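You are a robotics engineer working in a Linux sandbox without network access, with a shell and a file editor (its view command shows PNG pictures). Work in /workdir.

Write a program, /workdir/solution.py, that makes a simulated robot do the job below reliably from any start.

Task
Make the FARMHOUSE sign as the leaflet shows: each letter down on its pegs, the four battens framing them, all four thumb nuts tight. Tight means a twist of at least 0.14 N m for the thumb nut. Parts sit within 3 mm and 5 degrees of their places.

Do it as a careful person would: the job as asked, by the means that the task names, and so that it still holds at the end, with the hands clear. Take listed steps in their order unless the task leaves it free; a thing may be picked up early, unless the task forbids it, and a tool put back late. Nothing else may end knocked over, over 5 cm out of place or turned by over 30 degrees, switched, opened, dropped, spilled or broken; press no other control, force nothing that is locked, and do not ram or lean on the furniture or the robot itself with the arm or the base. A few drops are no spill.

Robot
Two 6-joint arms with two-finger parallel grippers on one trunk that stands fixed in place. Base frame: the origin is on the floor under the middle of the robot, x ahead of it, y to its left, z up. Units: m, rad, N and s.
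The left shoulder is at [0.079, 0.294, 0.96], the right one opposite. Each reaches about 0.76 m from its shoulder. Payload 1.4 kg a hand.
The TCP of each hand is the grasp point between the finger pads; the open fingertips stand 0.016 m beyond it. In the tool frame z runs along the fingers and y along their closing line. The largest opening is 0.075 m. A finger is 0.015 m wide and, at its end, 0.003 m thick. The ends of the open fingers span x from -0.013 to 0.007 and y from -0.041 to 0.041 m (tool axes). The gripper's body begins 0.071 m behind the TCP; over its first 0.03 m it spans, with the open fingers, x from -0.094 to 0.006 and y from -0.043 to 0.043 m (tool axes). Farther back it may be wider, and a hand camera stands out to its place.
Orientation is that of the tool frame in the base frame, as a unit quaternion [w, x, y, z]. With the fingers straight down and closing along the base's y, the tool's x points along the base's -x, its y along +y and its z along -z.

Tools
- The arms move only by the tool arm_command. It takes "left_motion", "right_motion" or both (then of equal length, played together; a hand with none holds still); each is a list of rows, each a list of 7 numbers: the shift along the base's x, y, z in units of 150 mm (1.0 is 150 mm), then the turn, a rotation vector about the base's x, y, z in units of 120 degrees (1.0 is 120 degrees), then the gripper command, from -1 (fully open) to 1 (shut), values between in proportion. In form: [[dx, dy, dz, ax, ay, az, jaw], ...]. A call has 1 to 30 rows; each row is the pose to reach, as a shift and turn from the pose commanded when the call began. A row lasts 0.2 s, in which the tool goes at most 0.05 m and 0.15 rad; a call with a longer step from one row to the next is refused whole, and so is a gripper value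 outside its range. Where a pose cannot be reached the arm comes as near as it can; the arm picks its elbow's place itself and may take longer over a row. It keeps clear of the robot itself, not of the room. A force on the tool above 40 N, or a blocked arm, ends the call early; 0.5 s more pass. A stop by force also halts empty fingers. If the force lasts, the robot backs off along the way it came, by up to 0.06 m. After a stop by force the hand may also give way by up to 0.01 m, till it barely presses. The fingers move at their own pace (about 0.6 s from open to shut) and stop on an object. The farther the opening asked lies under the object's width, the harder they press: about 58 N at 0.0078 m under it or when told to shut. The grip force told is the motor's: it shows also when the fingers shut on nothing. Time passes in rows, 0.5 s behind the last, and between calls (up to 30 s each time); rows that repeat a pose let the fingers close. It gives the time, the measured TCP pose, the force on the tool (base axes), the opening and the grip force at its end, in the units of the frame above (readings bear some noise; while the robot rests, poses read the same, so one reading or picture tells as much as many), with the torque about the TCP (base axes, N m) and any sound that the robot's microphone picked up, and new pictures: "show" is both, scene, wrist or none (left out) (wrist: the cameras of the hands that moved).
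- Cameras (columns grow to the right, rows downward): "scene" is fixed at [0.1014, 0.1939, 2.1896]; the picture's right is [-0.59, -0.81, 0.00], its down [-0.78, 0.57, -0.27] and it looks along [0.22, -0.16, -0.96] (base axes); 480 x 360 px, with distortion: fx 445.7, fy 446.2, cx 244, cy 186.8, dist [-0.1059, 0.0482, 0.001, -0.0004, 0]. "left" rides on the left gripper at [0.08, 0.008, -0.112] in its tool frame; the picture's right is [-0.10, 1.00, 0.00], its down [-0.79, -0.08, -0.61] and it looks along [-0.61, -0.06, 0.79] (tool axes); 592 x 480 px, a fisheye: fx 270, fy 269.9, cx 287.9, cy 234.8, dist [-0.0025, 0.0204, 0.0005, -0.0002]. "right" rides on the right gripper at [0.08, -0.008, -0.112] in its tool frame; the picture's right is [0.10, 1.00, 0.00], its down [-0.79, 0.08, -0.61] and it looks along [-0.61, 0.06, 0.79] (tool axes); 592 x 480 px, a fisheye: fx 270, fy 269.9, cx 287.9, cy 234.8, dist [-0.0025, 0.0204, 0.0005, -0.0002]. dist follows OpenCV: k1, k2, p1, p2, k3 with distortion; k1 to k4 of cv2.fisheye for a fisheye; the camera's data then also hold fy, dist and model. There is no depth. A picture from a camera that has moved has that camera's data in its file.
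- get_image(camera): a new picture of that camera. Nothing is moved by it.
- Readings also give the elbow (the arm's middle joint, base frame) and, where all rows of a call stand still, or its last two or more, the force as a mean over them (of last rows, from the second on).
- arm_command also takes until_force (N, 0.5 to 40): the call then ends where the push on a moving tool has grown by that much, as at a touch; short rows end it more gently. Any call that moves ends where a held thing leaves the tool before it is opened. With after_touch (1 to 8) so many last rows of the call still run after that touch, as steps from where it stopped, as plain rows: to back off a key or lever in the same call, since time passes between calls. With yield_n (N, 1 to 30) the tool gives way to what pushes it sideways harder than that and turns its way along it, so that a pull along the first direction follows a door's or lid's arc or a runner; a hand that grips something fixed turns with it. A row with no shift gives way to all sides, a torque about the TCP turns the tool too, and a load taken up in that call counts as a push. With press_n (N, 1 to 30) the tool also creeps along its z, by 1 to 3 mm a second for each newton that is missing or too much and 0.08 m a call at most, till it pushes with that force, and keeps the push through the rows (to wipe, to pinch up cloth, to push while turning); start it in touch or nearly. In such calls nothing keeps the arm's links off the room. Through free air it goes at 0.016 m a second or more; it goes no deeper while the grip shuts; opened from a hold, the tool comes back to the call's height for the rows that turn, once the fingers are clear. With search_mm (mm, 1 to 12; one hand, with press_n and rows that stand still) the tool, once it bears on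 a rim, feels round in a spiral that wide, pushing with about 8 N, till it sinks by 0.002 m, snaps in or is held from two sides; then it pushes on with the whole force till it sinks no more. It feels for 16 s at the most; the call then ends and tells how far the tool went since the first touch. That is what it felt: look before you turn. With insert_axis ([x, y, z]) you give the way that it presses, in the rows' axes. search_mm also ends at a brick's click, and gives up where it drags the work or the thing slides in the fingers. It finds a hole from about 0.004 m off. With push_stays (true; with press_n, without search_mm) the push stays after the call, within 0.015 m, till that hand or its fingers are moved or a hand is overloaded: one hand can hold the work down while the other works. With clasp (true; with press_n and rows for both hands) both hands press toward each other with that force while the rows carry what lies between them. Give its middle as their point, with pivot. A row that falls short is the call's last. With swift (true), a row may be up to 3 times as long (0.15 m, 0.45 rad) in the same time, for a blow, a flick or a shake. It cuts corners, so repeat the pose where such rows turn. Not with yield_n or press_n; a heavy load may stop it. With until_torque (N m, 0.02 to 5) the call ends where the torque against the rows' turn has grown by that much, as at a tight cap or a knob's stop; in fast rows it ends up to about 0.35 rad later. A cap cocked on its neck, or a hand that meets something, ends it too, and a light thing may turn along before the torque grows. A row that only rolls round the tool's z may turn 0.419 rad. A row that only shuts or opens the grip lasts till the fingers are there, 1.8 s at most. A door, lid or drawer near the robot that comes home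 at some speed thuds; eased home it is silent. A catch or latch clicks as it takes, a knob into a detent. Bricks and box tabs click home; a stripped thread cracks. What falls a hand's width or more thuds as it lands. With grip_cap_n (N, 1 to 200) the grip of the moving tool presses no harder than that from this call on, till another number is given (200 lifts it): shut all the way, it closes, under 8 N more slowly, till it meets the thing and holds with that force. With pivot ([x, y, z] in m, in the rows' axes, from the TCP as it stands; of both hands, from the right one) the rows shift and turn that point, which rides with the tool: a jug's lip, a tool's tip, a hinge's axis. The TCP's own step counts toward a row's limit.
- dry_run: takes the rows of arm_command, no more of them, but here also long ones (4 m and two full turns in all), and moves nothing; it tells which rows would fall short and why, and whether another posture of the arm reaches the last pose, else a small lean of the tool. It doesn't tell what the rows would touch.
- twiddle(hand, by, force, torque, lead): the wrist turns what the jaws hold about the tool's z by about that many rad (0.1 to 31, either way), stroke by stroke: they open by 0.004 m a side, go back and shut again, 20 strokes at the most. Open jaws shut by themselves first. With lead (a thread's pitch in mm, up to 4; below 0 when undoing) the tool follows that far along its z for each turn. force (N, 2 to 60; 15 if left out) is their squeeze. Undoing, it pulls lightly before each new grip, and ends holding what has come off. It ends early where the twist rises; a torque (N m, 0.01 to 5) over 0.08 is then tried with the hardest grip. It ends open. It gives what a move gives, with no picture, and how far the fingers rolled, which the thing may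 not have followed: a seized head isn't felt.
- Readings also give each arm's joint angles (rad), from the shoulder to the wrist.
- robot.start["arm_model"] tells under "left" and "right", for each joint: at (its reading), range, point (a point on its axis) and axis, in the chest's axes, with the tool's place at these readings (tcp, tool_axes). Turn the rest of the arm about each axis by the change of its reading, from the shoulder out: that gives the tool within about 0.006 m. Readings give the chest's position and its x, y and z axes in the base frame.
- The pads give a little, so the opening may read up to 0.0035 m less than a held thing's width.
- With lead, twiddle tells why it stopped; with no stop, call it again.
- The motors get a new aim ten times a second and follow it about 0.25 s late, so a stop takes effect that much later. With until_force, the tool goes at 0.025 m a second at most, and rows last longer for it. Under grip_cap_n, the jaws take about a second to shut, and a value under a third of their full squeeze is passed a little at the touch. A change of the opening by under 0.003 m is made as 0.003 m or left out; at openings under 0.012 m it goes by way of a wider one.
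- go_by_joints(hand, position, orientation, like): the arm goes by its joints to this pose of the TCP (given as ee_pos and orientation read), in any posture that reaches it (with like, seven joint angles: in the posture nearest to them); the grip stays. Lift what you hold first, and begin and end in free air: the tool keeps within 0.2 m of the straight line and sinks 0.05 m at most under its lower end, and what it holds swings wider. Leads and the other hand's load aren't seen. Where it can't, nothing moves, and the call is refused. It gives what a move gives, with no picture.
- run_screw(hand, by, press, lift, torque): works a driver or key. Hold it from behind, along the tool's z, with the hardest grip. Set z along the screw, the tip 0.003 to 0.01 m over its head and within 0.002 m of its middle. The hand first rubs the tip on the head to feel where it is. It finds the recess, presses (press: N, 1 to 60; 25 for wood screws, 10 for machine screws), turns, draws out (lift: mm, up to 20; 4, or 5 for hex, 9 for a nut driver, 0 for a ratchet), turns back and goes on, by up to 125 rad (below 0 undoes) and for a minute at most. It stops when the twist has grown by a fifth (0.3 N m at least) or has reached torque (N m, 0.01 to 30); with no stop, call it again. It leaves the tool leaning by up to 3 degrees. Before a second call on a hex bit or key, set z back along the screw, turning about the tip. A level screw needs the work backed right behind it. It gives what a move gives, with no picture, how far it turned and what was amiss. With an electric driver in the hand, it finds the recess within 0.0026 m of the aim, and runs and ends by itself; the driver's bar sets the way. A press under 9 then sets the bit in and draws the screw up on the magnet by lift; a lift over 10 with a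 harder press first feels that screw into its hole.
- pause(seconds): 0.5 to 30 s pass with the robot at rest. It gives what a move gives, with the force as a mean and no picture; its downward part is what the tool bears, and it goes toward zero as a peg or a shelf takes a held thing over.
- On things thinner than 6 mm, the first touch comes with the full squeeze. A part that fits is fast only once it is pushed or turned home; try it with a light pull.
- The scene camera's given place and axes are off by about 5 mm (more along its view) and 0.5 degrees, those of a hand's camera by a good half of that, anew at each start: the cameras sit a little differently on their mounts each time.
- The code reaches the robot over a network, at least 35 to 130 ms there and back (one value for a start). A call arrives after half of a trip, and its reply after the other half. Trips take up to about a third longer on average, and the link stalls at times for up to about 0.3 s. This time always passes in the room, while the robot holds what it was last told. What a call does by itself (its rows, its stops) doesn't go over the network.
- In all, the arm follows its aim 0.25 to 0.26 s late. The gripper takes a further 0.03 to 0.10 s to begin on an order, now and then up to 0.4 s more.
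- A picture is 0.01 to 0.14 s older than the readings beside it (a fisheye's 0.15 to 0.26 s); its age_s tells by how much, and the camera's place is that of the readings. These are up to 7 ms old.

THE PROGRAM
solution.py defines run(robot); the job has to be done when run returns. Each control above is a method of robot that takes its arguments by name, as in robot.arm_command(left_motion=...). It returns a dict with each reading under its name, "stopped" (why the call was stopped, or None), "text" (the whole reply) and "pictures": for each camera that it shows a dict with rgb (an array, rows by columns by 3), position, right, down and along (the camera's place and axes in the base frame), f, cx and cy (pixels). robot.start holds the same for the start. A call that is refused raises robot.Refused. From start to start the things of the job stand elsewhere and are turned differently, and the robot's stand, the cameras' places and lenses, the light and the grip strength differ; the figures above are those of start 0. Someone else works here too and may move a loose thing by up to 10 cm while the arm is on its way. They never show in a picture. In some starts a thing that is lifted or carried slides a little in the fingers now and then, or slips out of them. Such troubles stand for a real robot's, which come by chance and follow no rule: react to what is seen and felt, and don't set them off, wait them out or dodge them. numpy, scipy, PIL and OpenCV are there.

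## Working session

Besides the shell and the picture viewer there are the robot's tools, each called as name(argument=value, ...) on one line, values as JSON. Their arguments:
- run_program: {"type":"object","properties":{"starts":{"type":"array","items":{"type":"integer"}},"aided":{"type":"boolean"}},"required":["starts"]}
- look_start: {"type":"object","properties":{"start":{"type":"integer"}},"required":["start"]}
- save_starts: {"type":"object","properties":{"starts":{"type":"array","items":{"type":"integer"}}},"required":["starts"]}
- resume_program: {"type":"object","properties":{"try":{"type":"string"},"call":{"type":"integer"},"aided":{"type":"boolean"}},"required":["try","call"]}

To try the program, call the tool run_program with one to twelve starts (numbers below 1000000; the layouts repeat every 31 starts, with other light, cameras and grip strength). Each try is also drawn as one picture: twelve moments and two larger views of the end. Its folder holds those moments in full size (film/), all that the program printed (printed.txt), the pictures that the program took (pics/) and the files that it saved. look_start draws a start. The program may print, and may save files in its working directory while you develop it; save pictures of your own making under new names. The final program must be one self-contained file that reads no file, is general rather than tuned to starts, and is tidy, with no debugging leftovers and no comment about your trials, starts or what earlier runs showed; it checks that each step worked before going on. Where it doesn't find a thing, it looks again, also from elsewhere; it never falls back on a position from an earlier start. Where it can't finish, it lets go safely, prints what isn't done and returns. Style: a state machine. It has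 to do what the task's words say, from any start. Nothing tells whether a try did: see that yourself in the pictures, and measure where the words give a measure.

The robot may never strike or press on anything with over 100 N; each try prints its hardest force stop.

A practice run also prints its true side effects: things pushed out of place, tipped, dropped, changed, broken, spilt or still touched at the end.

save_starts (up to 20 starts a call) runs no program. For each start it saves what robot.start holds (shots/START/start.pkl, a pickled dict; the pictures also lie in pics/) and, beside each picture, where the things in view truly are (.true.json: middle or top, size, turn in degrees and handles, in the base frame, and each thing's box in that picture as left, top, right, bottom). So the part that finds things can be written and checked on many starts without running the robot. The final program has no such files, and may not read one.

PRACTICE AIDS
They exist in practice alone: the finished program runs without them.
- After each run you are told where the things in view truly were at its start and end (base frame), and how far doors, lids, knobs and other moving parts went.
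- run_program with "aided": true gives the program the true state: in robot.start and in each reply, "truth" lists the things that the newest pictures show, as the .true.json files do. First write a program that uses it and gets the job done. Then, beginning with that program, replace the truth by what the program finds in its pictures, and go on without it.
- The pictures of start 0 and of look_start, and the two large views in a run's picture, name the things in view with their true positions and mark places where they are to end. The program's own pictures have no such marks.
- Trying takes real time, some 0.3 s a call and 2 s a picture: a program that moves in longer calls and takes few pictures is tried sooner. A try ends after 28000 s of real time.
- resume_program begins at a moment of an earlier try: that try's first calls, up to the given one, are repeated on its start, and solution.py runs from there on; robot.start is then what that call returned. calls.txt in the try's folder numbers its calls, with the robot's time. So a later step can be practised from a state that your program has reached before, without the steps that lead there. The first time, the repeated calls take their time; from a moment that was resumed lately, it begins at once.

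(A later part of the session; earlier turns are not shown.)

View /workdir/runs/004_start0/film.png

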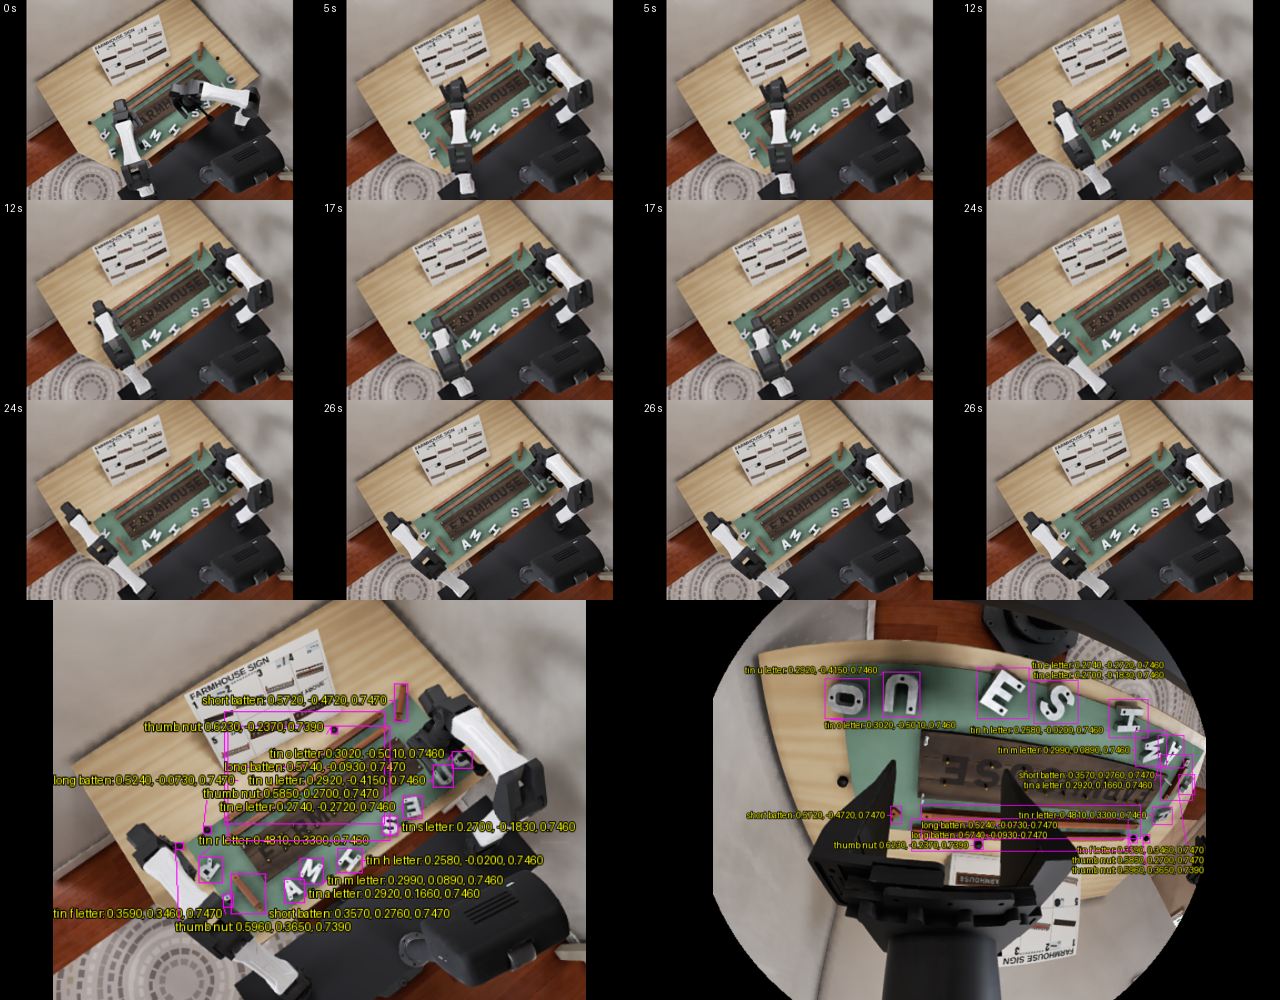

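```bash
cd /workdir; python3 -c "
import cv2,numpy as np
d='runs/004_start0/pics/'
def L(n,s=1.6): return cv2.resize(cv2.rotate(cv2.imread(d+n+'.png'),cv2.ROTATE_180),None,fx=s,fy=s,interpolation=cv2.INTER_CUBIC)
cv2.imwrite('v/a.png',np.hstack([L('007_left'),L('009_left')]))
cv2.imwrite('v/b.png',np.vstack([np.hstack([L('016_left'),L('018_left')]),np.hstack([L('020_left'),L('027_left')])]))
"
```

```text
(no output)
```

View /workdir/v/a.png

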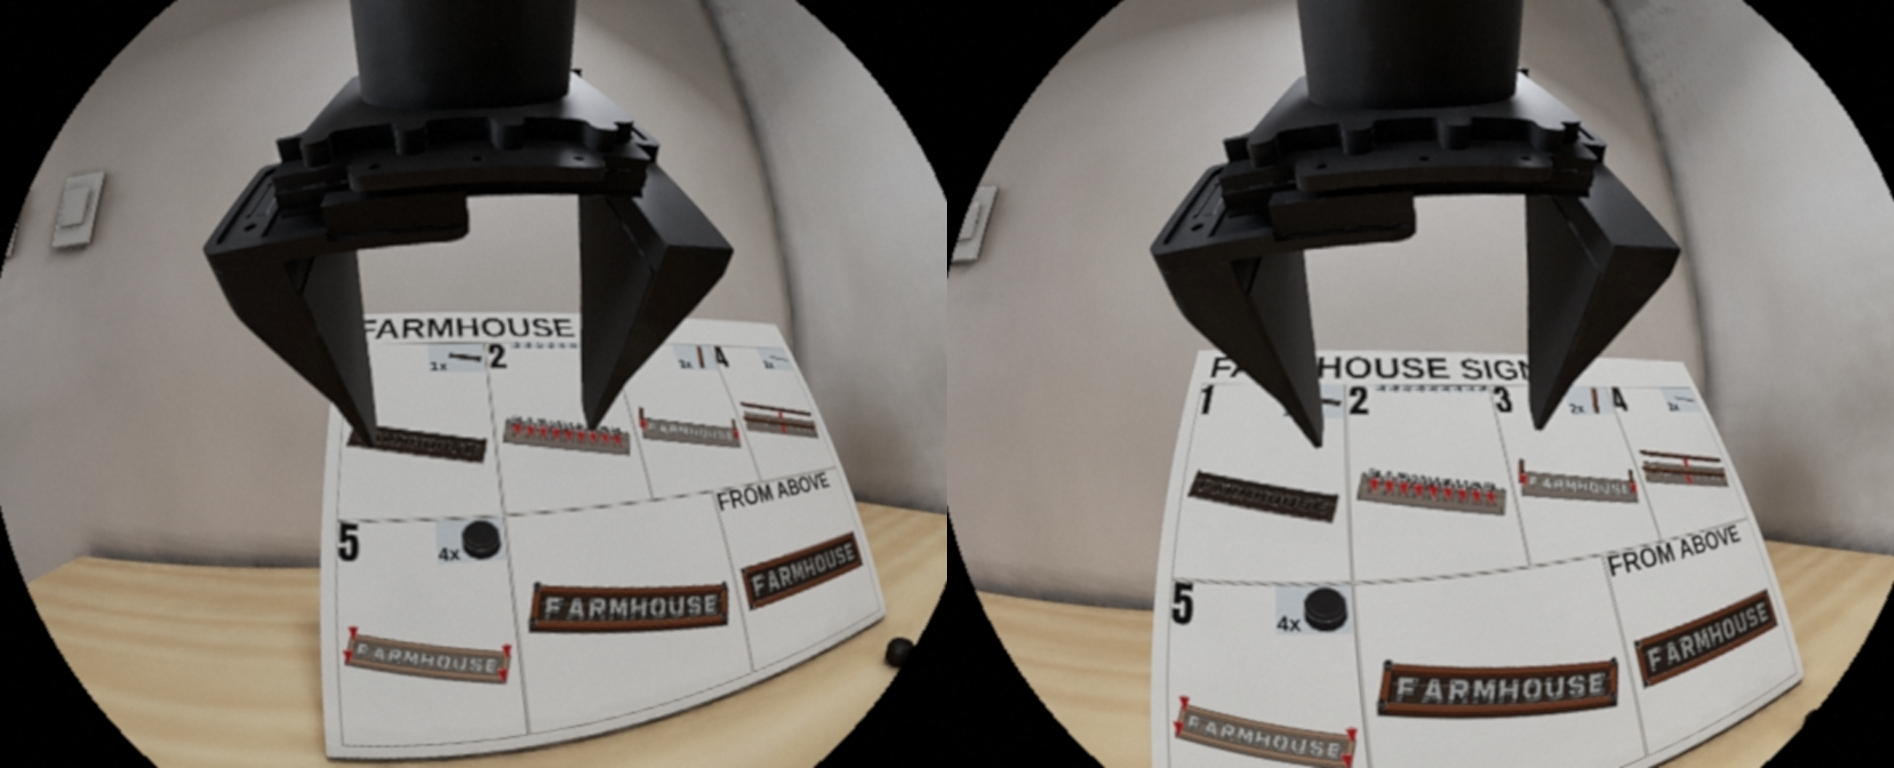

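View /workdir/v/b.png

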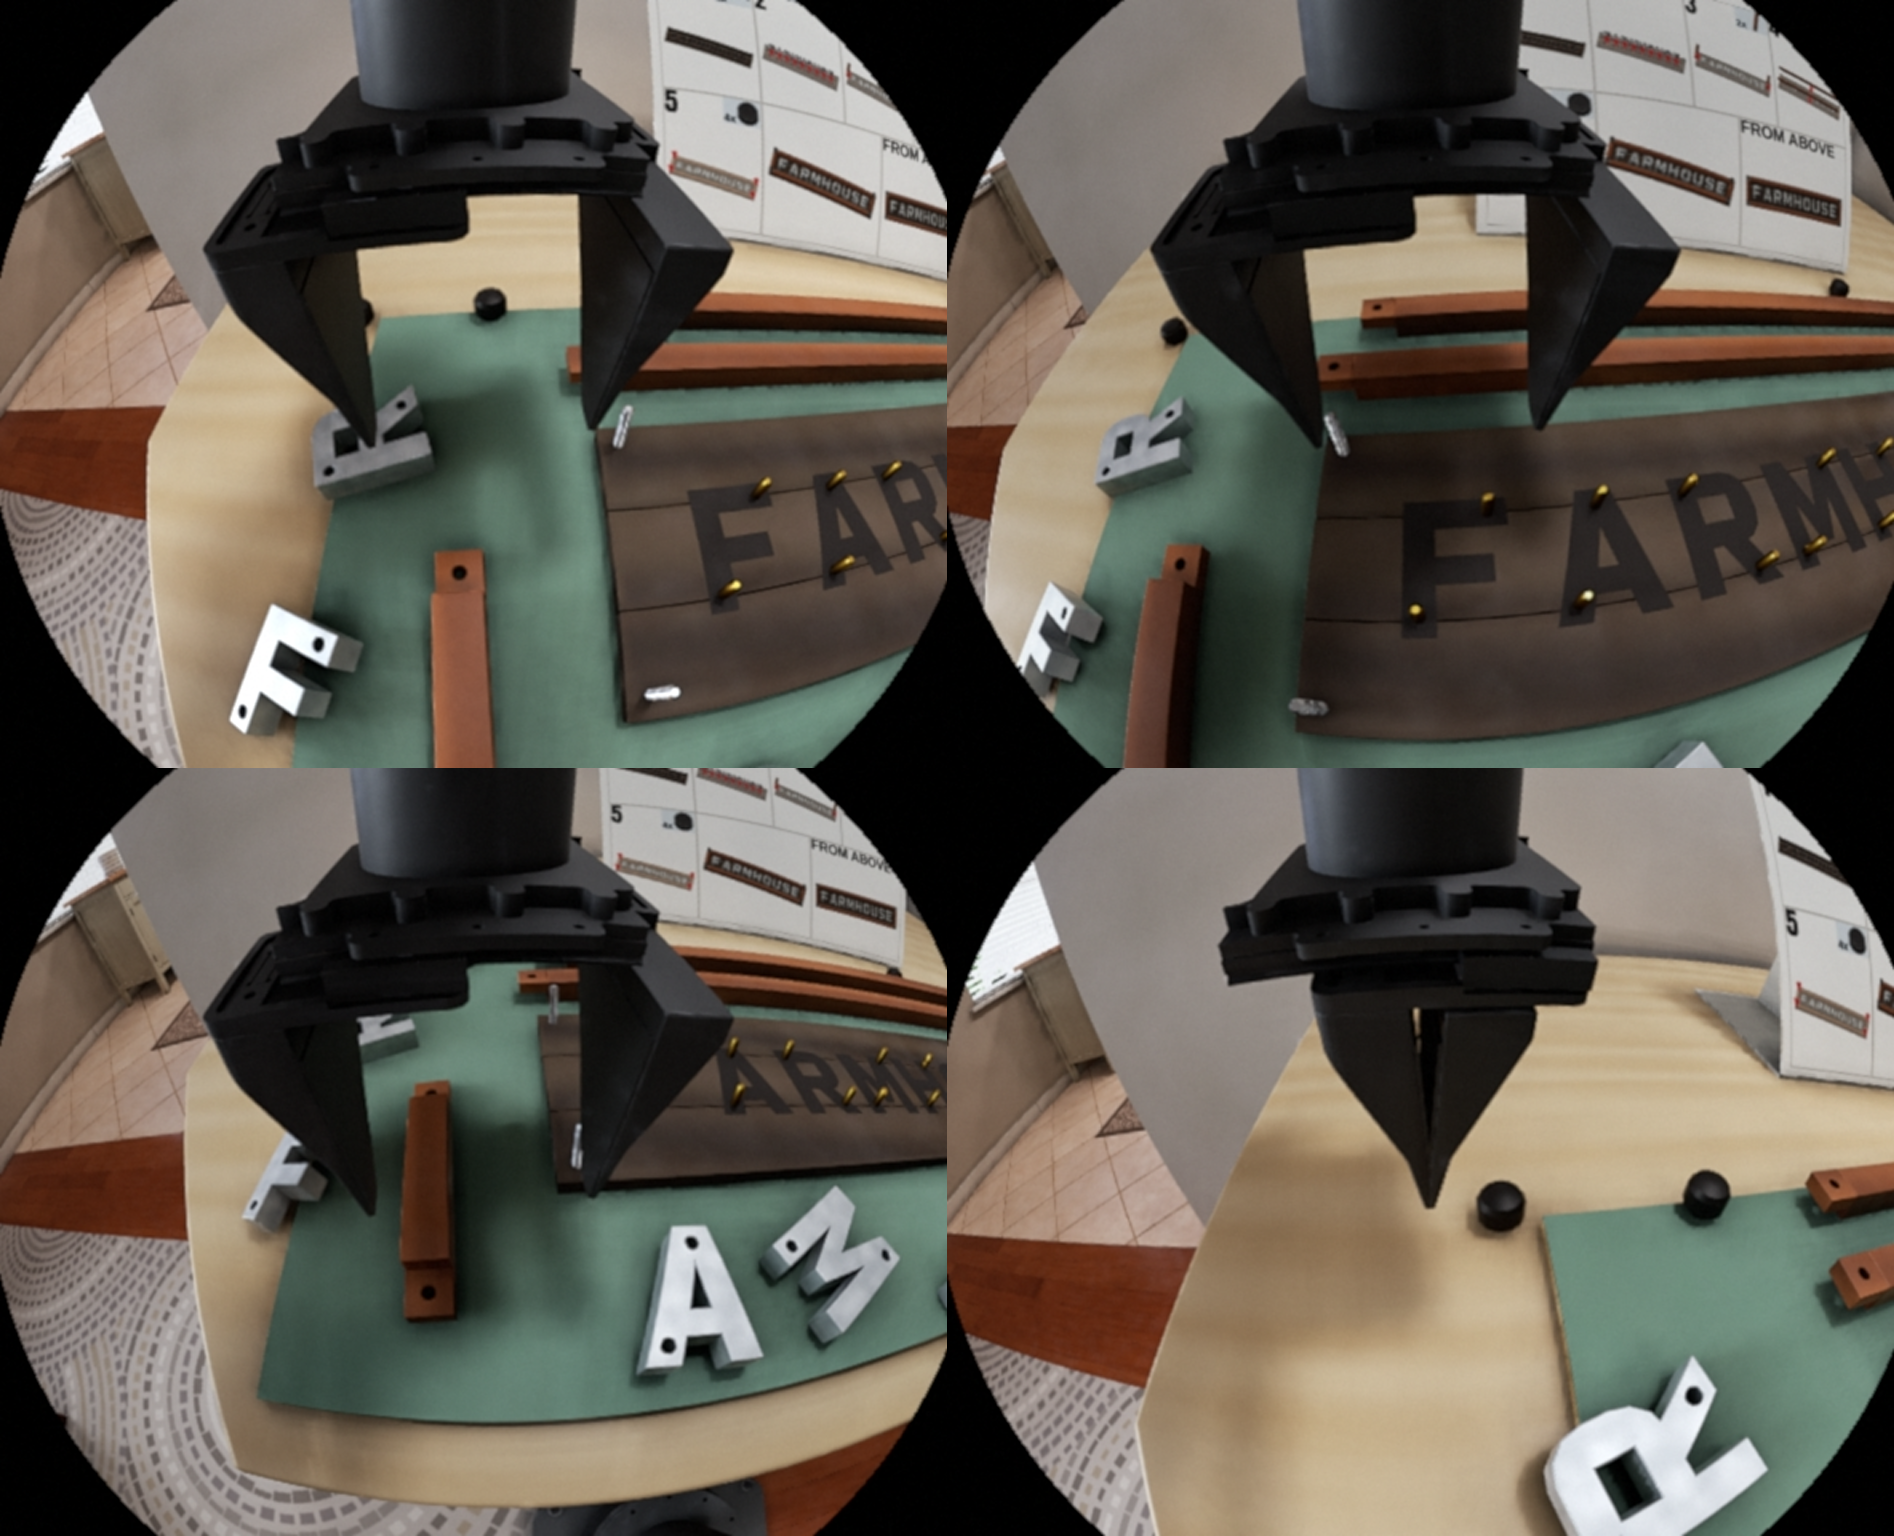

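```bash
cd /workdir; mkdir -p dev; cat > dev/kin0.py <<'E'
import pickle,numpy as np
from scipy.spatial.transform import Rotation as Rot
np.set_printoptions(precision=4,suppress=True,linewidth=160)
def quat(q): return Rot.from_quat([q[1],q[2],q[3],q[0]]).as_matrix()
def zero(m):
    idx=[0,1,3,4,5,6]
    P=np.array(m['point'])[idx];A=np.array(m['axis'])[idx];at=np.array(m['at'])[idx]
    A/=np.linalg.norm(A,axis=1)[:,None]
    ref=np.array([0,0,0,0,np.pi/2,0]);ref[2]=np.pi/2;ref[3]=np.pi/2
    R=np.eye(3);t=np.zeros(3);out=[]
    for j in range(6):
        p=R@P[j]+t;a=R@A[j];out.append((p,a))
        Rj=Rot.from_rotvec(a*(ref[j]-at[j])).as_matrix();R=Rj@R;t=Rj@(t-p)+p
    return out,R@np.array(m['tcp'])+t,R@np.array(m['tool_axes']).T
for st in (0,5):
  s=pickle.load(open(f'shots/{st}/start.pkl','rb'))
  for h in('left','right'):
    o,t,R=zero(s['arm_model'][h]); print(st,h)
    for p,a in o: print(p,a)
    print(t);print(R.round(4).tolist())
for st in range(31):
  s=pickle.load(open(f'shots/{st}/start.pkl','rb'))
  o=[]
  for h in('left','right'):
    c=s['pictures'][h];R=quat(s[h+'_orientation']);p=np.array(s[h+'_ee_pos'])
    o+=[R.T@(c['position']-p)*1000,R.T@c['along']]
  if st<6: print(st,*o,c['cx'],c['cy'],c['dist'],s['chest position'])
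E
python3 dev/kin0.py; python3 - <<'E'
import json
for i in range(31):
    th={}
    for c in ['scene','left','right']:
        for t in json.load(open(f'/workdir/shots/{i}/pics/000_{c}.true.json'))['things']:
            th[(t['name'],tuple(t['centre']))]=t
    print(i,[(t['centre'],t['yaw']) for t in th.values() if t['name'].startswith('long')],[t['centre'][:2] for t in th.values() if t['name'].startswith('thumb')])
E
```

```text
0 left
[ 0.06    0.3    -0.0409] [ 0.  0. -1.]
[ 0.08    0.2999 -0.    ] [0. 1. 0.]
[0.08  0.3   0.264] [ 0.  1. -0.]
[0.325  0.3    0.3239] [ 0.  1. -0.]
[0.3645 0.3    0.25  ] [ 1.     -0.0001 -0.0001]
[0.325  0.3    0.2147] [0.0001 0.     1.    ]
[0.281  0.2999 0.0837]
[[-1.0001, 0.0001, -0.0001], [0.0001, 1.0, -0.0], [0.0001, -0.0001, -1.0]]
0 right
[ 0.06   -0.3    -0.0409] [0. 0. 1.]
[ 0.08 -0.3   0.  ] [-0.  1.  0.]
[ 0.0801 -0.3     0.264 ] [-0.  1. -0.]
[ 0.3251 -0.3     0.324 ] [-0.  1. -0.]
[ 0.3645 -0.3     0.25  ] [-1.     -0.      0.0001]
[ 0.325  -0.3     0.2147] [-0.      0.0001 -1.    ]
[ 0.2811 -0.3     0.0837]
[[-1.0, 0.0, -0.0], [0.0001, 1.0, 0.0001], [0.0001, 0.0001, -1.0]]
5 left
[ 0.06    0.3    -0.0409] [ 0.  0. -1.]
[ 0.08    0.2999 -0.    ] [0. 1. 0.]
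[0.08   0.2999 0.264 ] [0. 1. 0.]
[0.3251 0.3    0.324 ] [0. 1. 0.]
[0.3645 0.3    0.2499] [ 1.     -0.     -0.0001]
[0.325  0.3    0.2147] [0.0002 0.0001 1.    ]
[0.281  0.3    0.0837]
[[-1.0, -0.0, -0.0002], [-0.0001, 1.0, -0.0001], [0.0001, -0.0, -1.0]]
5 right
[ 0.06   -0.3    -0.0409] [0. 0. 1.]
[ 0.08 -0.3   0.  ] [0.0001 1.     0.    ]
[ 0.08  -0.3    0.264] [ 0.0001  1.     -0.    ]
[ 0.325 -0.3    0.324] [0.0001 1.     0.    ]
[ 0.3645 -0.3     0.25  ] [-1.      0.0001 -0.0002]
[ 0.325  -0.3     0.2147] [ 0.0002  0.     -1.    ]
[ 0.281  -0.3     0.0837]
[[-1.0, 0.0001, 0.0002], [0.0001, 1.0, 0.0], [-0.0002, -0.0, -1.0]]
0 [  80.3892    8.0928 -111.2875] [-0.6086 -0.0624  0.791 ] [  80.1911   -8.3377 -111.5973] [-0.6078  0.0582  0.792 ] 287.9 234.8 [-0.0025  0.0204  0.0005 -0.0002] [-0.0, -0.0, 0.9598]
1 [  80.3542    8.0115 -111.2805] [-0.6093 -0.0597  0.7907] [  79.923    -8.2718 -111.097 ] [-0.609   0.0619  0.7908] 287.9 234.8 [-0.0025  0.0204  0.0005 -0.0002] [-0.0001, 0.0001, 0.9599]
2 [  79.5869    7.2781 -111.2774] [-0.6078 -0.0603  0.7919] [  79.5383   -7.2176 -111.5551] [-0.6072  0.0599  0.7923] 287.9 234.8 [-0.0025  0.0204  0.0005 -0.0002] [-0.0, -0.0001, 0.96]
3 [  80.8137    8.3453 -110.583 ] [-0.6098 -0.0604  0.7903] [  79.6302   -8.4399 -111.5187] [-0.608   0.0603  0.7916] 287.9 234.8 [-0.0025  0.0204  0.0005 -0.0002] [0.0, 0.0, 0.9601]
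4 [  79.7507    8.3356 -110.7749] [-0.61   -0.0597  0.7903] [  80.6326   -8.1078 -111.4357] [-0.6102  0.0611  0.7899] 287.9 234.8 [-0.0025  0.0204  0.0005 -0.0002] [0.0003, 0.0001, 0.9599]
5 [  80.7147    7.6662 -111.4225] [-0.6103 -0.0601  0.7898] [  79.7888   -7.9038 -111.1866] [-0.6108  0.0581  0.7896] 287.9 234.8 [-0.0025  0.0204  0.0005 -0.0002] [-0.0001, 0.0, 0.96]
0 [([0.574, -0.093, 0.747], -90.0), ([0.524, -0.073, 0.747], -90.0)] [[0.585, 0.27], [0.623, -0.237], [0.596, 0.365]]
1 [([0.624, -0.143, 0.747], -90.0), ([0.574, -0.123, 0.747], -90.0)] [[0.627, 0.231], [0.637, -0.492], [0.585, 0.255]]
2 [([0.575, -0.039, 0.747], -93.0), ([0.524, -0.073, 0.747], -90.0)] [[0.752, 0.183], [0.669, -0.432], [0.621, 0.293]]
3 [([0.624, 0.043, 0.747], -90.0), ([0.684, -0.115, 0.739], 89.0)] [[0.706, 0.317], [0.589, -0.369], [0.497, 0.321]]
4 [([0.574, -0.093, 0.747], -90.0), ([0.524, -0.073, 0.747], -90.0)] [[0.661, 0.146], [0.638, -0.348], [0.508, 0.323]]
5 [([0.674, 0.007, 0.747], -90.0), ([0.624, 0.027, 0.747], -90.0)] [[0.744, 0.373], [0.775, -0.31], [0.51, 0.425]]
6 [([0.624, -0.093, 0.747], -90.0), ([0.574, -0.073, 0.747], -90.0)] [[0.691, 0.279], [0.706, -0.363], [0.334, 0.342]]
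7 [([0.574, -0.043, 0.747], -90.0), ([0.524, -0.023, 0.747], -90.0)] [[0.625, 0.277], [0.669, -0.328], [0.436, 0.31]]
8 [([0.624, -0.143, 0.747], -90.0), ([0.574, -0.123, 0.747], -90.0)] [[0.705, 0.161], [0.749, -0.423], [0.492, 0.289]]
9 [([0.674, -0.043, 0.747], -90.0), ([0.717, -0.126, 0.739], -91.0)] [[0.779, 0.274], [0.614, -0.341], [0.467, 0.319]]
10 [([0.524, -0.143, 0.747], -90.0), ([0.474, -0.123, 0.747], -90.0)] [[0.512, 0.229], [0.598, -0.418], [0.315, 0.314]]
11 [([0.574, -0.043, 0.747], -90.0), ([0.524, -0.023, 0.747], -90.0)] [[0.635, 0.292], [0.715, -0.276], [0.59, 0.416]]
12 [([0.624, -0.093, 0.747], -90.0), ([0.574, -0.073, 0.747], -90.0)] [[0.724, 0.183], [0.677, -0.448], [0.441, 0.252]]
13 [([0.624, -0.193, 0.747], -90.0), ([0.67, -0.149, 0.739], -91.0)] [[0.568, 0.169], [0.748, -0.477], [0.451, 0.16]]
14 [([0.572, 0.026, 0.747], 91.0), ([0.524, -0.023, 0.747], -90.0)] [[0.644, 0.332], [0.488, -0.392], [0.561, 0.432]]
15 [([0.574, -0.043, 0.747], -90.0), ([0.524, -0.023, 0.747], -90.0)] [[0.567, 0.323], [0.703, -0.367], [0.46, 0.388]]
16 [([0.624, -0.093, 0.747], -90.0), ([0.574, -0.073, 0.747], -90.0)] [[0.749, 0.208], [0.611, -0.443], [0.386, 0.305]]
17 [([0.624, -0.043, 0.747], -90.0), ([0.574, -0.023, 0.747], -90.0)] [[0.637, 0.313], [0.73, -0.284], [0.575, 0.438]]
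18 [([0.574, -0.043, 0.747], -90.0), ([0.524, -0.023, 0.747], -90.0)] [[0.635, 0.185], [0.649, -0.304], [0.52, 0.371]]
19 [([0.574, -0.093, 0.747], -90.0), ([0.524, -0.073, 0.747], -90.0)] [[0.658, 0.253], [0.68, -0.4], [0.545, 0.341]]
20 [([0.624, -0.093, 0.747], -90.0), ([0.574, -0.073, 0.747], -90.0)] [[0.668, 0.156], [0.672, -0.131], [0.491, 0.328]]
21 [([0.574, -0.043, 0.747], -90.0), ([0.524, -0.023, 0.747], -90.0)] [[0.584, 0.318], [0.742, -0.291], [0.582, 0.39]]
22 [([0.524, -0.043, 0.747], -90.0), ([0.474, -0.023, 0.747], -90.0)] [[0.663, 0.294], [0.572, -0.259], [0.479, 0.395]]
23 [([0.638, 0.086, 0.747], 91.0), ([0.619, 0.027, 0.747], -89.0)] [[0.786, 0.239], [0.732, -0.289], [0.524, 0.436]]
24 [([0.624, -0.043, 0.747], -90.0), ([0.574, -0.023, 0.747], -90.0)] [[0.668, 0.169], [0.709, -0.342], [0.632, 0.39]]
25 [([0.637, -0.019, 0.747], -95.0), ([0.574, 0.027, 0.747], -90.0)] [[0.674, 0.304], [0.689, -0.347], [0.302, 0.442]]
26 [([0.574, -0.143, 0.747], -90.0), ([0.524, -0.123, 0.747], -90.0)] [[0.624, 0.067], [0.701, -0.42], [0.581, 0.338]]
27 [([0.624, -0.093, 0.747], -90.0), ([0.574, -0.073, 0.747], -90.0)] [[0.685, -0.056], [0.601, -0.421], [0.555, 0.341]]
28 [([0.574, -0.143, 0.747], -90.0), ([0.524, -0.123, 0.747], -90.0)] [[0.721, 0.208], [0.62, -0.33], [0.543, 0.293]]
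29 [([0.624, -0.043, 0.747], -90.0), ([0.574, -0.023, 0.747], -90.0)] [[0.687, 0.294], [0.683, -0.187], [0.635, 0.416]]
30 [([0.574, 0.007, 0.747], -90.0), ([0.524, 0.027, 0.747], -90.0)] [[0.614, 0.09], [0.622, -0.147], [0.512, 0.433]]
```

```bash
cd /workdir; cat > dev/base.py <<'E'
import numpy as np, cv2, pickle, json, glob, os, time
from scipy.spatial.transform import Rotation as Rot
np.set_printoptions(precision=4,suppress=True,linewidth=170)
def quat(q): return Rot.from_quat([q[1],q[2],q[3],q[0]]).as_matrix()
def rot(v): return cv2.Rodrigues(np.asarray(v,float))[0]
def logr(R): return Rot.from_matrix(R).as_rotvec()
def T(R=None,p=None):
    M=np.eye(4)
    if R is not None: M[:3,:3]=R
    if p is not None: M[:3,3]=p
    return M
def inv(M): return T(M[:3,:3].T,-M[:3,:3].T@M[:3,3])
def app(M,P): return np.asarray(P)@M[:3,:3].T+M[:3,3]
DOWN=np.diag([-1.,1,-1])
D=np.radians
def ori(yaw=0,pitch=0,roll=0): return rot([0,0,D(yaw)])@rot([0,-D(pitch),0])@rot([D(roll),0,0])@DOWN
AX=np.array([[0,0,1.],[0,1,0],[0,1,0],[0,1,0],[1,0,0],[0,0,1]])
PT=np.array([[0.06,0,0],[0.08,0,0],[0.08,0,0.264],[0.325,0,0.324],[0.325,0,0.25],[0.325,0,0.25]])
TCP0=T(DOWN,[0.281,0,0.0837])
def base(h): return np.array([0,0.3 if h=='left' else -0.3,0.96])
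def fk(h,q,jac=False):
    M=T(None,base(h));ax=[];pt=[]
    for j in range(6):
        ax.append(M[:3,:3]@AX[j]);pt.append(app(M,PT[j]))
        R=rot(AX[j]*q[j]);M=M@T(R,PT[j]-R@PT[j])
    M=M@TCP0
    if jac:
        ax=np.array(ax);return M,np.vstack([np.cross(ax,M[:3,3]-np.array(pt)).T,ax.T])
    return M
def ik(h,M):
    R=M[:3,:3]@DOWN; W=M[:3,3]-base(h)+R@(PT[5]-TCP0[:3,3])
    q1=np.arctan2(W[1],W[0]-0.06); r=np.hypot(W[1],W[0]-0.06)
    Q=rot([0,0,-q1])@R
    phi=np.arctan2(Q[0,2],Q[2,2]); q5=-np.arcsin(Q[1,2]); q6=np.arctan2(Q[1,0],Q[1,1])
    x=r-0.02+0.074*np.sin(phi); z=W[2]+0.074*np.cos(phi)
    a=0.264;b=np.hypot(.245,.06);d=np.hypot(x,z)
    if d>a+b: return None
    q2=np.arctan2(x,z)-np.arccos((a*a+d*d-b*b)/(2*a*d))
    q3=np.pi-np.arccos((a*a+b*b-d*d)/(2*a*b))-np.arctan2(.245,.06)
    return np.array([q1,q2,q3,phi-q2-q3,q5,q6])
def joints(h,r):
    q=np.array(r[h+'_joint angles'])[[0,1,3,4,5,6]]-np.array([0,0,1,1,1,0])*np.pi/2
    return q*(np.array([-1,1,1,1,1,1]) if h=='left' else np.array([1,1,1,1,-1,-1]))
def pose(h,r): return T(quat(r[h+'_orientation']),r[h+'_ee_pos'])
def campose(c):
    R=np.array([c['right'],c['down'],c['along']]).T
    u,_,v=np.linalg.svd(R); return T(u@v,c['position'])
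def proj(c,P):
    P=np.asarray(P,float);k=c['dist']
    if c['model']=='fisheye':
        r=np.hypot(P[...,0],P[...,1])+1e-12;t=np.arctan2(r,P[...,2]);t2=t*t
        s=t*(1+t2*(k[0]+t2*(k[1]+t2*(k[2]+t2*k[3]))))/r
        x,y=P[...,0]*s,P[...,1]*s
    else:
        a,b=P[...,0]/P[...,2],P[...,1]/P[...,2];r2=a*a+b*b;s=1+r2*(k[0]+r2*(k[1]+r2*k[4]))
        x=a*s+2*k[2]*a*b+k[3]*(r2+2*a*a);y=b*s+k[2]*(r2+2*b*b)+2*k[3]*a*b
    return np.stack([x*c['f']+c['cx'],y*c['fy']+c['cy']],-1)
def rays(c,uv):
    uv=np.asarray(uv,float);k=c['dist']
    x=(uv[...,0]-c['cx'])/c['f'];y=(uv[...,1]-c['cy'])/c['fy'];r=np.hypot(x,y)+1e-12;t=r.copy()
    for _ in range(8):
        t2=t*t;t=r/(1+t2*(k[0]+t2*(k[1]+t2*(k[2]+t2*k[3]))))
    return np.stack([x/r*np.sin(t),y/r*np.sin(t),np.cos(t)],-1)
def ortho(c,C,O,x0,x1,y0,y1,res=0.0005,z=0,img=None):
    """view of plane z of frame O; columns along O's x, rows along -y"""
    X,Y=np.meshgrid(np.arange(x0,x1,res),np.arange(y1,y0,-res))
    uv=proj(c,app(inv(C)@O,np.stack([X,Y,np.full_like(X,z)],-1))).astype(np.float32)
    return cv2.remap(c['rgb'] if img is None else img,uv[...,0],uv[...,1],cv2.INTER_CUBIC)
def save(n,im,s=1):
    if s!=1: im=cv2.resize(im,None,fx=s,fy=s,interpolation=cv2.INTER_CUBIC)
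    cv2.imwrite('/workdir/v/'+n+'.png',im[...,::-1] if im.ndim==3 else im)
class Arm:
    def __init__(s,robot,h,log):
        s.robot=robot;s.h=h;s.cmd=pose(h,robot.start);s.jaw=-1;s.log=log;s.r=robot.start
    def rows(s,Ms,jaw):
        return [[float(x) for x in(*((M[:3,3]-s.cmd[:3,3])/0.15),*(logr(M[:3,:3]@s.cmd[:3,:3].T)/D(120)),jaw)] for M in Ms]
    def path(s,Ms,jaw=None,**k):
        if jaw is not None: s.jaw=jaw
        s.r=s.robot.arm_command(**{s.h+'_motion':s.rows(Ms,s.jaw)},**k);s.cmd=Ms[-1]
        if s.r['stopped'] or 'reach' in s.r['text']: print('STOP',s.r['stopped'],s.r['text'])
        s.log.append(dict(h=s.h,cmd=Ms[-1],Ms=Ms,r=s.r,jaw=s.jaw));return s.r
    def go(s,M,jaw=None,hold=0,**k):
        if ik(s.h,M) is None: print('no ik',M[:3,3]);return
        dp=M[:3,3]-s.cmd[:3,3];rv=logr(M[:3,:3]@s.cmd[:3,:3].T)
        n=int(max(1,np.ceil(np.linalg.norm(dp)/0.04),np.ceil(np.linalg.norm(rv)/0.14)))
        Ms=[T(rot(rv*i/n)@s.cmd[:3,:3],s.cmd[:3,3]+dp*i/n) for i in range(1,n+1)]
        return s.path(Ms+[M]*hold,jaw,**k)
E
cat > solution.py <<'E'
import sys; sys.path.insert(0,'/workdir/dev')
from base import *
def run(robot):
    log=[];L=Arm(robot,'left',log);R=Arm(robot,'right',log)
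    t=time.time()
    R.go(T(ori(),[0.3,-0.35,0.93]))
    L.go(T(ori(),[0.42,0.12,0.82]),hold=2,show='wrist')
    q0=ik('left',L.cmd)
    rng=np.random.default_rng(0)
    for k in list(range(1,9))+list(range(7,-9,-1))+list(range(-7,1)):
        L.path([fk('left',q0+k*np.array([.003,.004,-.004,.008,.008,.008]))],show='wrist' if k%2==0 else 'none')
    print('t',time.time()-t,L.r['t'])
    for i in range(30):
        L.path([fk('left',q0+rng.normal(size=6)*np.array([.01,.015,.015,.03,.03,.03]))]*(1 if i<15 else 3))
    for i in range(3):
        r=robot.pause(seconds=2); log.append(dict(h='left',cmd=L.cmd,r=r))
    print('t',time.time()-t,L.r['t'])
    pickle.dump(log,open('log.pkl','wb'))
E
```

```text
(no output)
```

run_program(starts=[0,3])

```text
start 0: the program ran to its end; ended at 71 s after 67 calls; force stops 0; side effects: none; picture: runs/005_start0/film.png
truly, at the start (base frame, m): short batten middle [0.357, 0.276, 0.747], turned -176.0 degrees; tin f letter middle [0.359, 0.346, 0.747], turned -106.0 degrees; tin a letter middle [0.292, 0.166, 0.746], turned -94.0 degrees; long batten middle [0.574, -0.093, 0.747], turned -90.0 degrees; tin r letter middle [0.481, 0.33, 0.746], turned 19.0 degrees; tin h letter middle [0.258, -0.02, 0.746], turned -164.0 degrees; short batten middle [0.572, -0.472, 0.747], turned -47.0 degrees; tin o letter middle [0.302, -0.501, 0.746], turned -9.0 degrees; tin u letter middle [0.292, -0.415, 0.746], turned -93.0 degrees; long batten middle [0.524, -0.073, 0.747], turned -90.0 degrees; tin s letter middle [0.27, -0.183, 0.746], turned -122.0 degrees; tin e letter middle [0.274, -0.272, 0.746], turned 67.0 degrees; tin m letter middle [0.299, 0.089, 0.746], turned -152.0 degrees; thumb nut middle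 [0.585, 0.27, 0.747], turned 115.0 degrees; thumb nut middle [0.623, -0.237, 0.739], turned 11.0 degrees; thumb nut middle [0.596, 0.365, 0.739], turned -70.0 degrees
truly, at the end (base frame, m): short batten middle [0.357, 0.276, 0.747], turned -176.0 degrees; tin f letter middle [0.359, 0.346, 0.747], turned -106.0 degrees; tin a letter middle [0.292, 0.166, 0.746], turned -94.0 degrees; long batten middle [0.574, -0.093, 0.747], turned -90.0 degrees; tin r letter middle [0.481, 0.33, 0.746], turned 19.0 degrees; tin h letter middle [0.258, -0.02, 0.746], turned -164.0 degrees; short batten middle [0.572, -0.472, 0.747], turned -47.0 degrees; tin o letter middle [0.302, -0.501, 0.746], turned -9.0 degrees; tin u letter middle [0.292, -0.415, 0.746], turned -93.0 degrees; long batten middle [0.524, -0.073, 0.747], turned -90.0 degrees; tin s letter middle [0.27, -0.183, 0.746], turned -122.0 degrees; tin e letter middle [0.274, -0.272, 0.746], turned 67.0 degrees; tin m letter middle [0.299, 0.089, 0.746], turned -152.0 degrees; thumb nut middle [0.585, 0.27, 0.747], turned 115.0 degrees; thumb nut middle [0.623, -0.237, 0.739], turned 11.0 degrees; thumb nut middle [0.596, 0.365, 0.739], turned -70.0 degrees
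t 66.40773153305054 31.0
t 112.65615558624268 62.9

start 3: the program ran to its end; ended at 66 s after 67 calls; force stops 0; side effects: none; picture: runs/005_start3/film.png
truly, at the start (base frame, m): short batten middle [0.5, 0.415, 0.744], turned 13.0 degrees; tin f letter middle [0.342, 0.133, 0.746], turned -88.0 degrees; tin a letter middle [0.341, 0.245, 0.746], turned -128.0 degrees; long batten middle [0.624, 0.043, 0.747], turned -90.0 degrees; tin r letter middle [0.375, 0.381, 0.746], turned -104.0 degrees; tin h letter middle [0.342, 0.05, 0.746], turned -85.0 degrees; short batten middle [0.474, -0.364, 0.747], turned -6.0 degrees; tin o letter middle [0.303, -0.237, 0.746], turned -139.0 degrees; tin u letter middle [0.317, -0.38, 0.746], turned 123.0 degrees; long batten middle [0.684, -0.115, 0.739], turned 89.0 degrees; tin s letter middle [0.342, -0.116, 0.746], turned -86.0 degrees; tin e letter middle [0.426, -0.444, 0.746], turned 79.0 degrees; tin m letter middle [0.349, -0.027, 0.746], turned -83.0 degrees; thumb nut middle [0.706, 0.317, 0.739], turned 134.0 degrees; thumb nut middle [0.589, -0.369, 0.747], turned -96.0 degrees; thumb nut middle [0.497, 0.321, 0.747], turned 52.0 degrees
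truly, at the end (base frame, m): short batten middle [0.5, 0.415, 0.744], turned 13.0 degrees; tin f letter middle [0.342, 0.133, 0.746], turned -88.0 degrees; tin a letter middle [0.341, 0.245, 0.746], turned -128.0 degrees; long batten middle [0.624, 0.043, 0.747], turned -90.0 degrees; tin r letter middle [0.375, 0.381, 0.746], turned -104.0 degrees; tin h letter middle [0.342, 0.05, 0.746], turned -85.0 degrees; short batten middle [0.474, -0.364, 0.747], turned -6.0 degrees; tin o letter middle [0.303, -0.237, 0.746], turned -139.0 degrees; tin u letter middle [0.317, -0.38, 0.746], turned 123.0 degrees; long batten middle [0.684, -0.115, 0.739], turned 89.0 degrees; tin s letter middle [0.342, -0.116, 0.746], turned -86.0 degrees; tin e letter middle [0.426, -0.444, 0.746], turned 79.0 degrees; tin m letter middle [0.349, -0.027, 0.746], turned -83.0 degrees; thumb nut middle [0.706, 0.317, 0.739], turned 134.0 degrees; thumb nut middle [0.589, -0.369, 0.747], turned -96.0 degrees; thumb nut middle [0.497, 0.321, 0.747], turned 52.0 degrees
t 65.47811818122864 28.9
t 107.96548390388489 58.4
```

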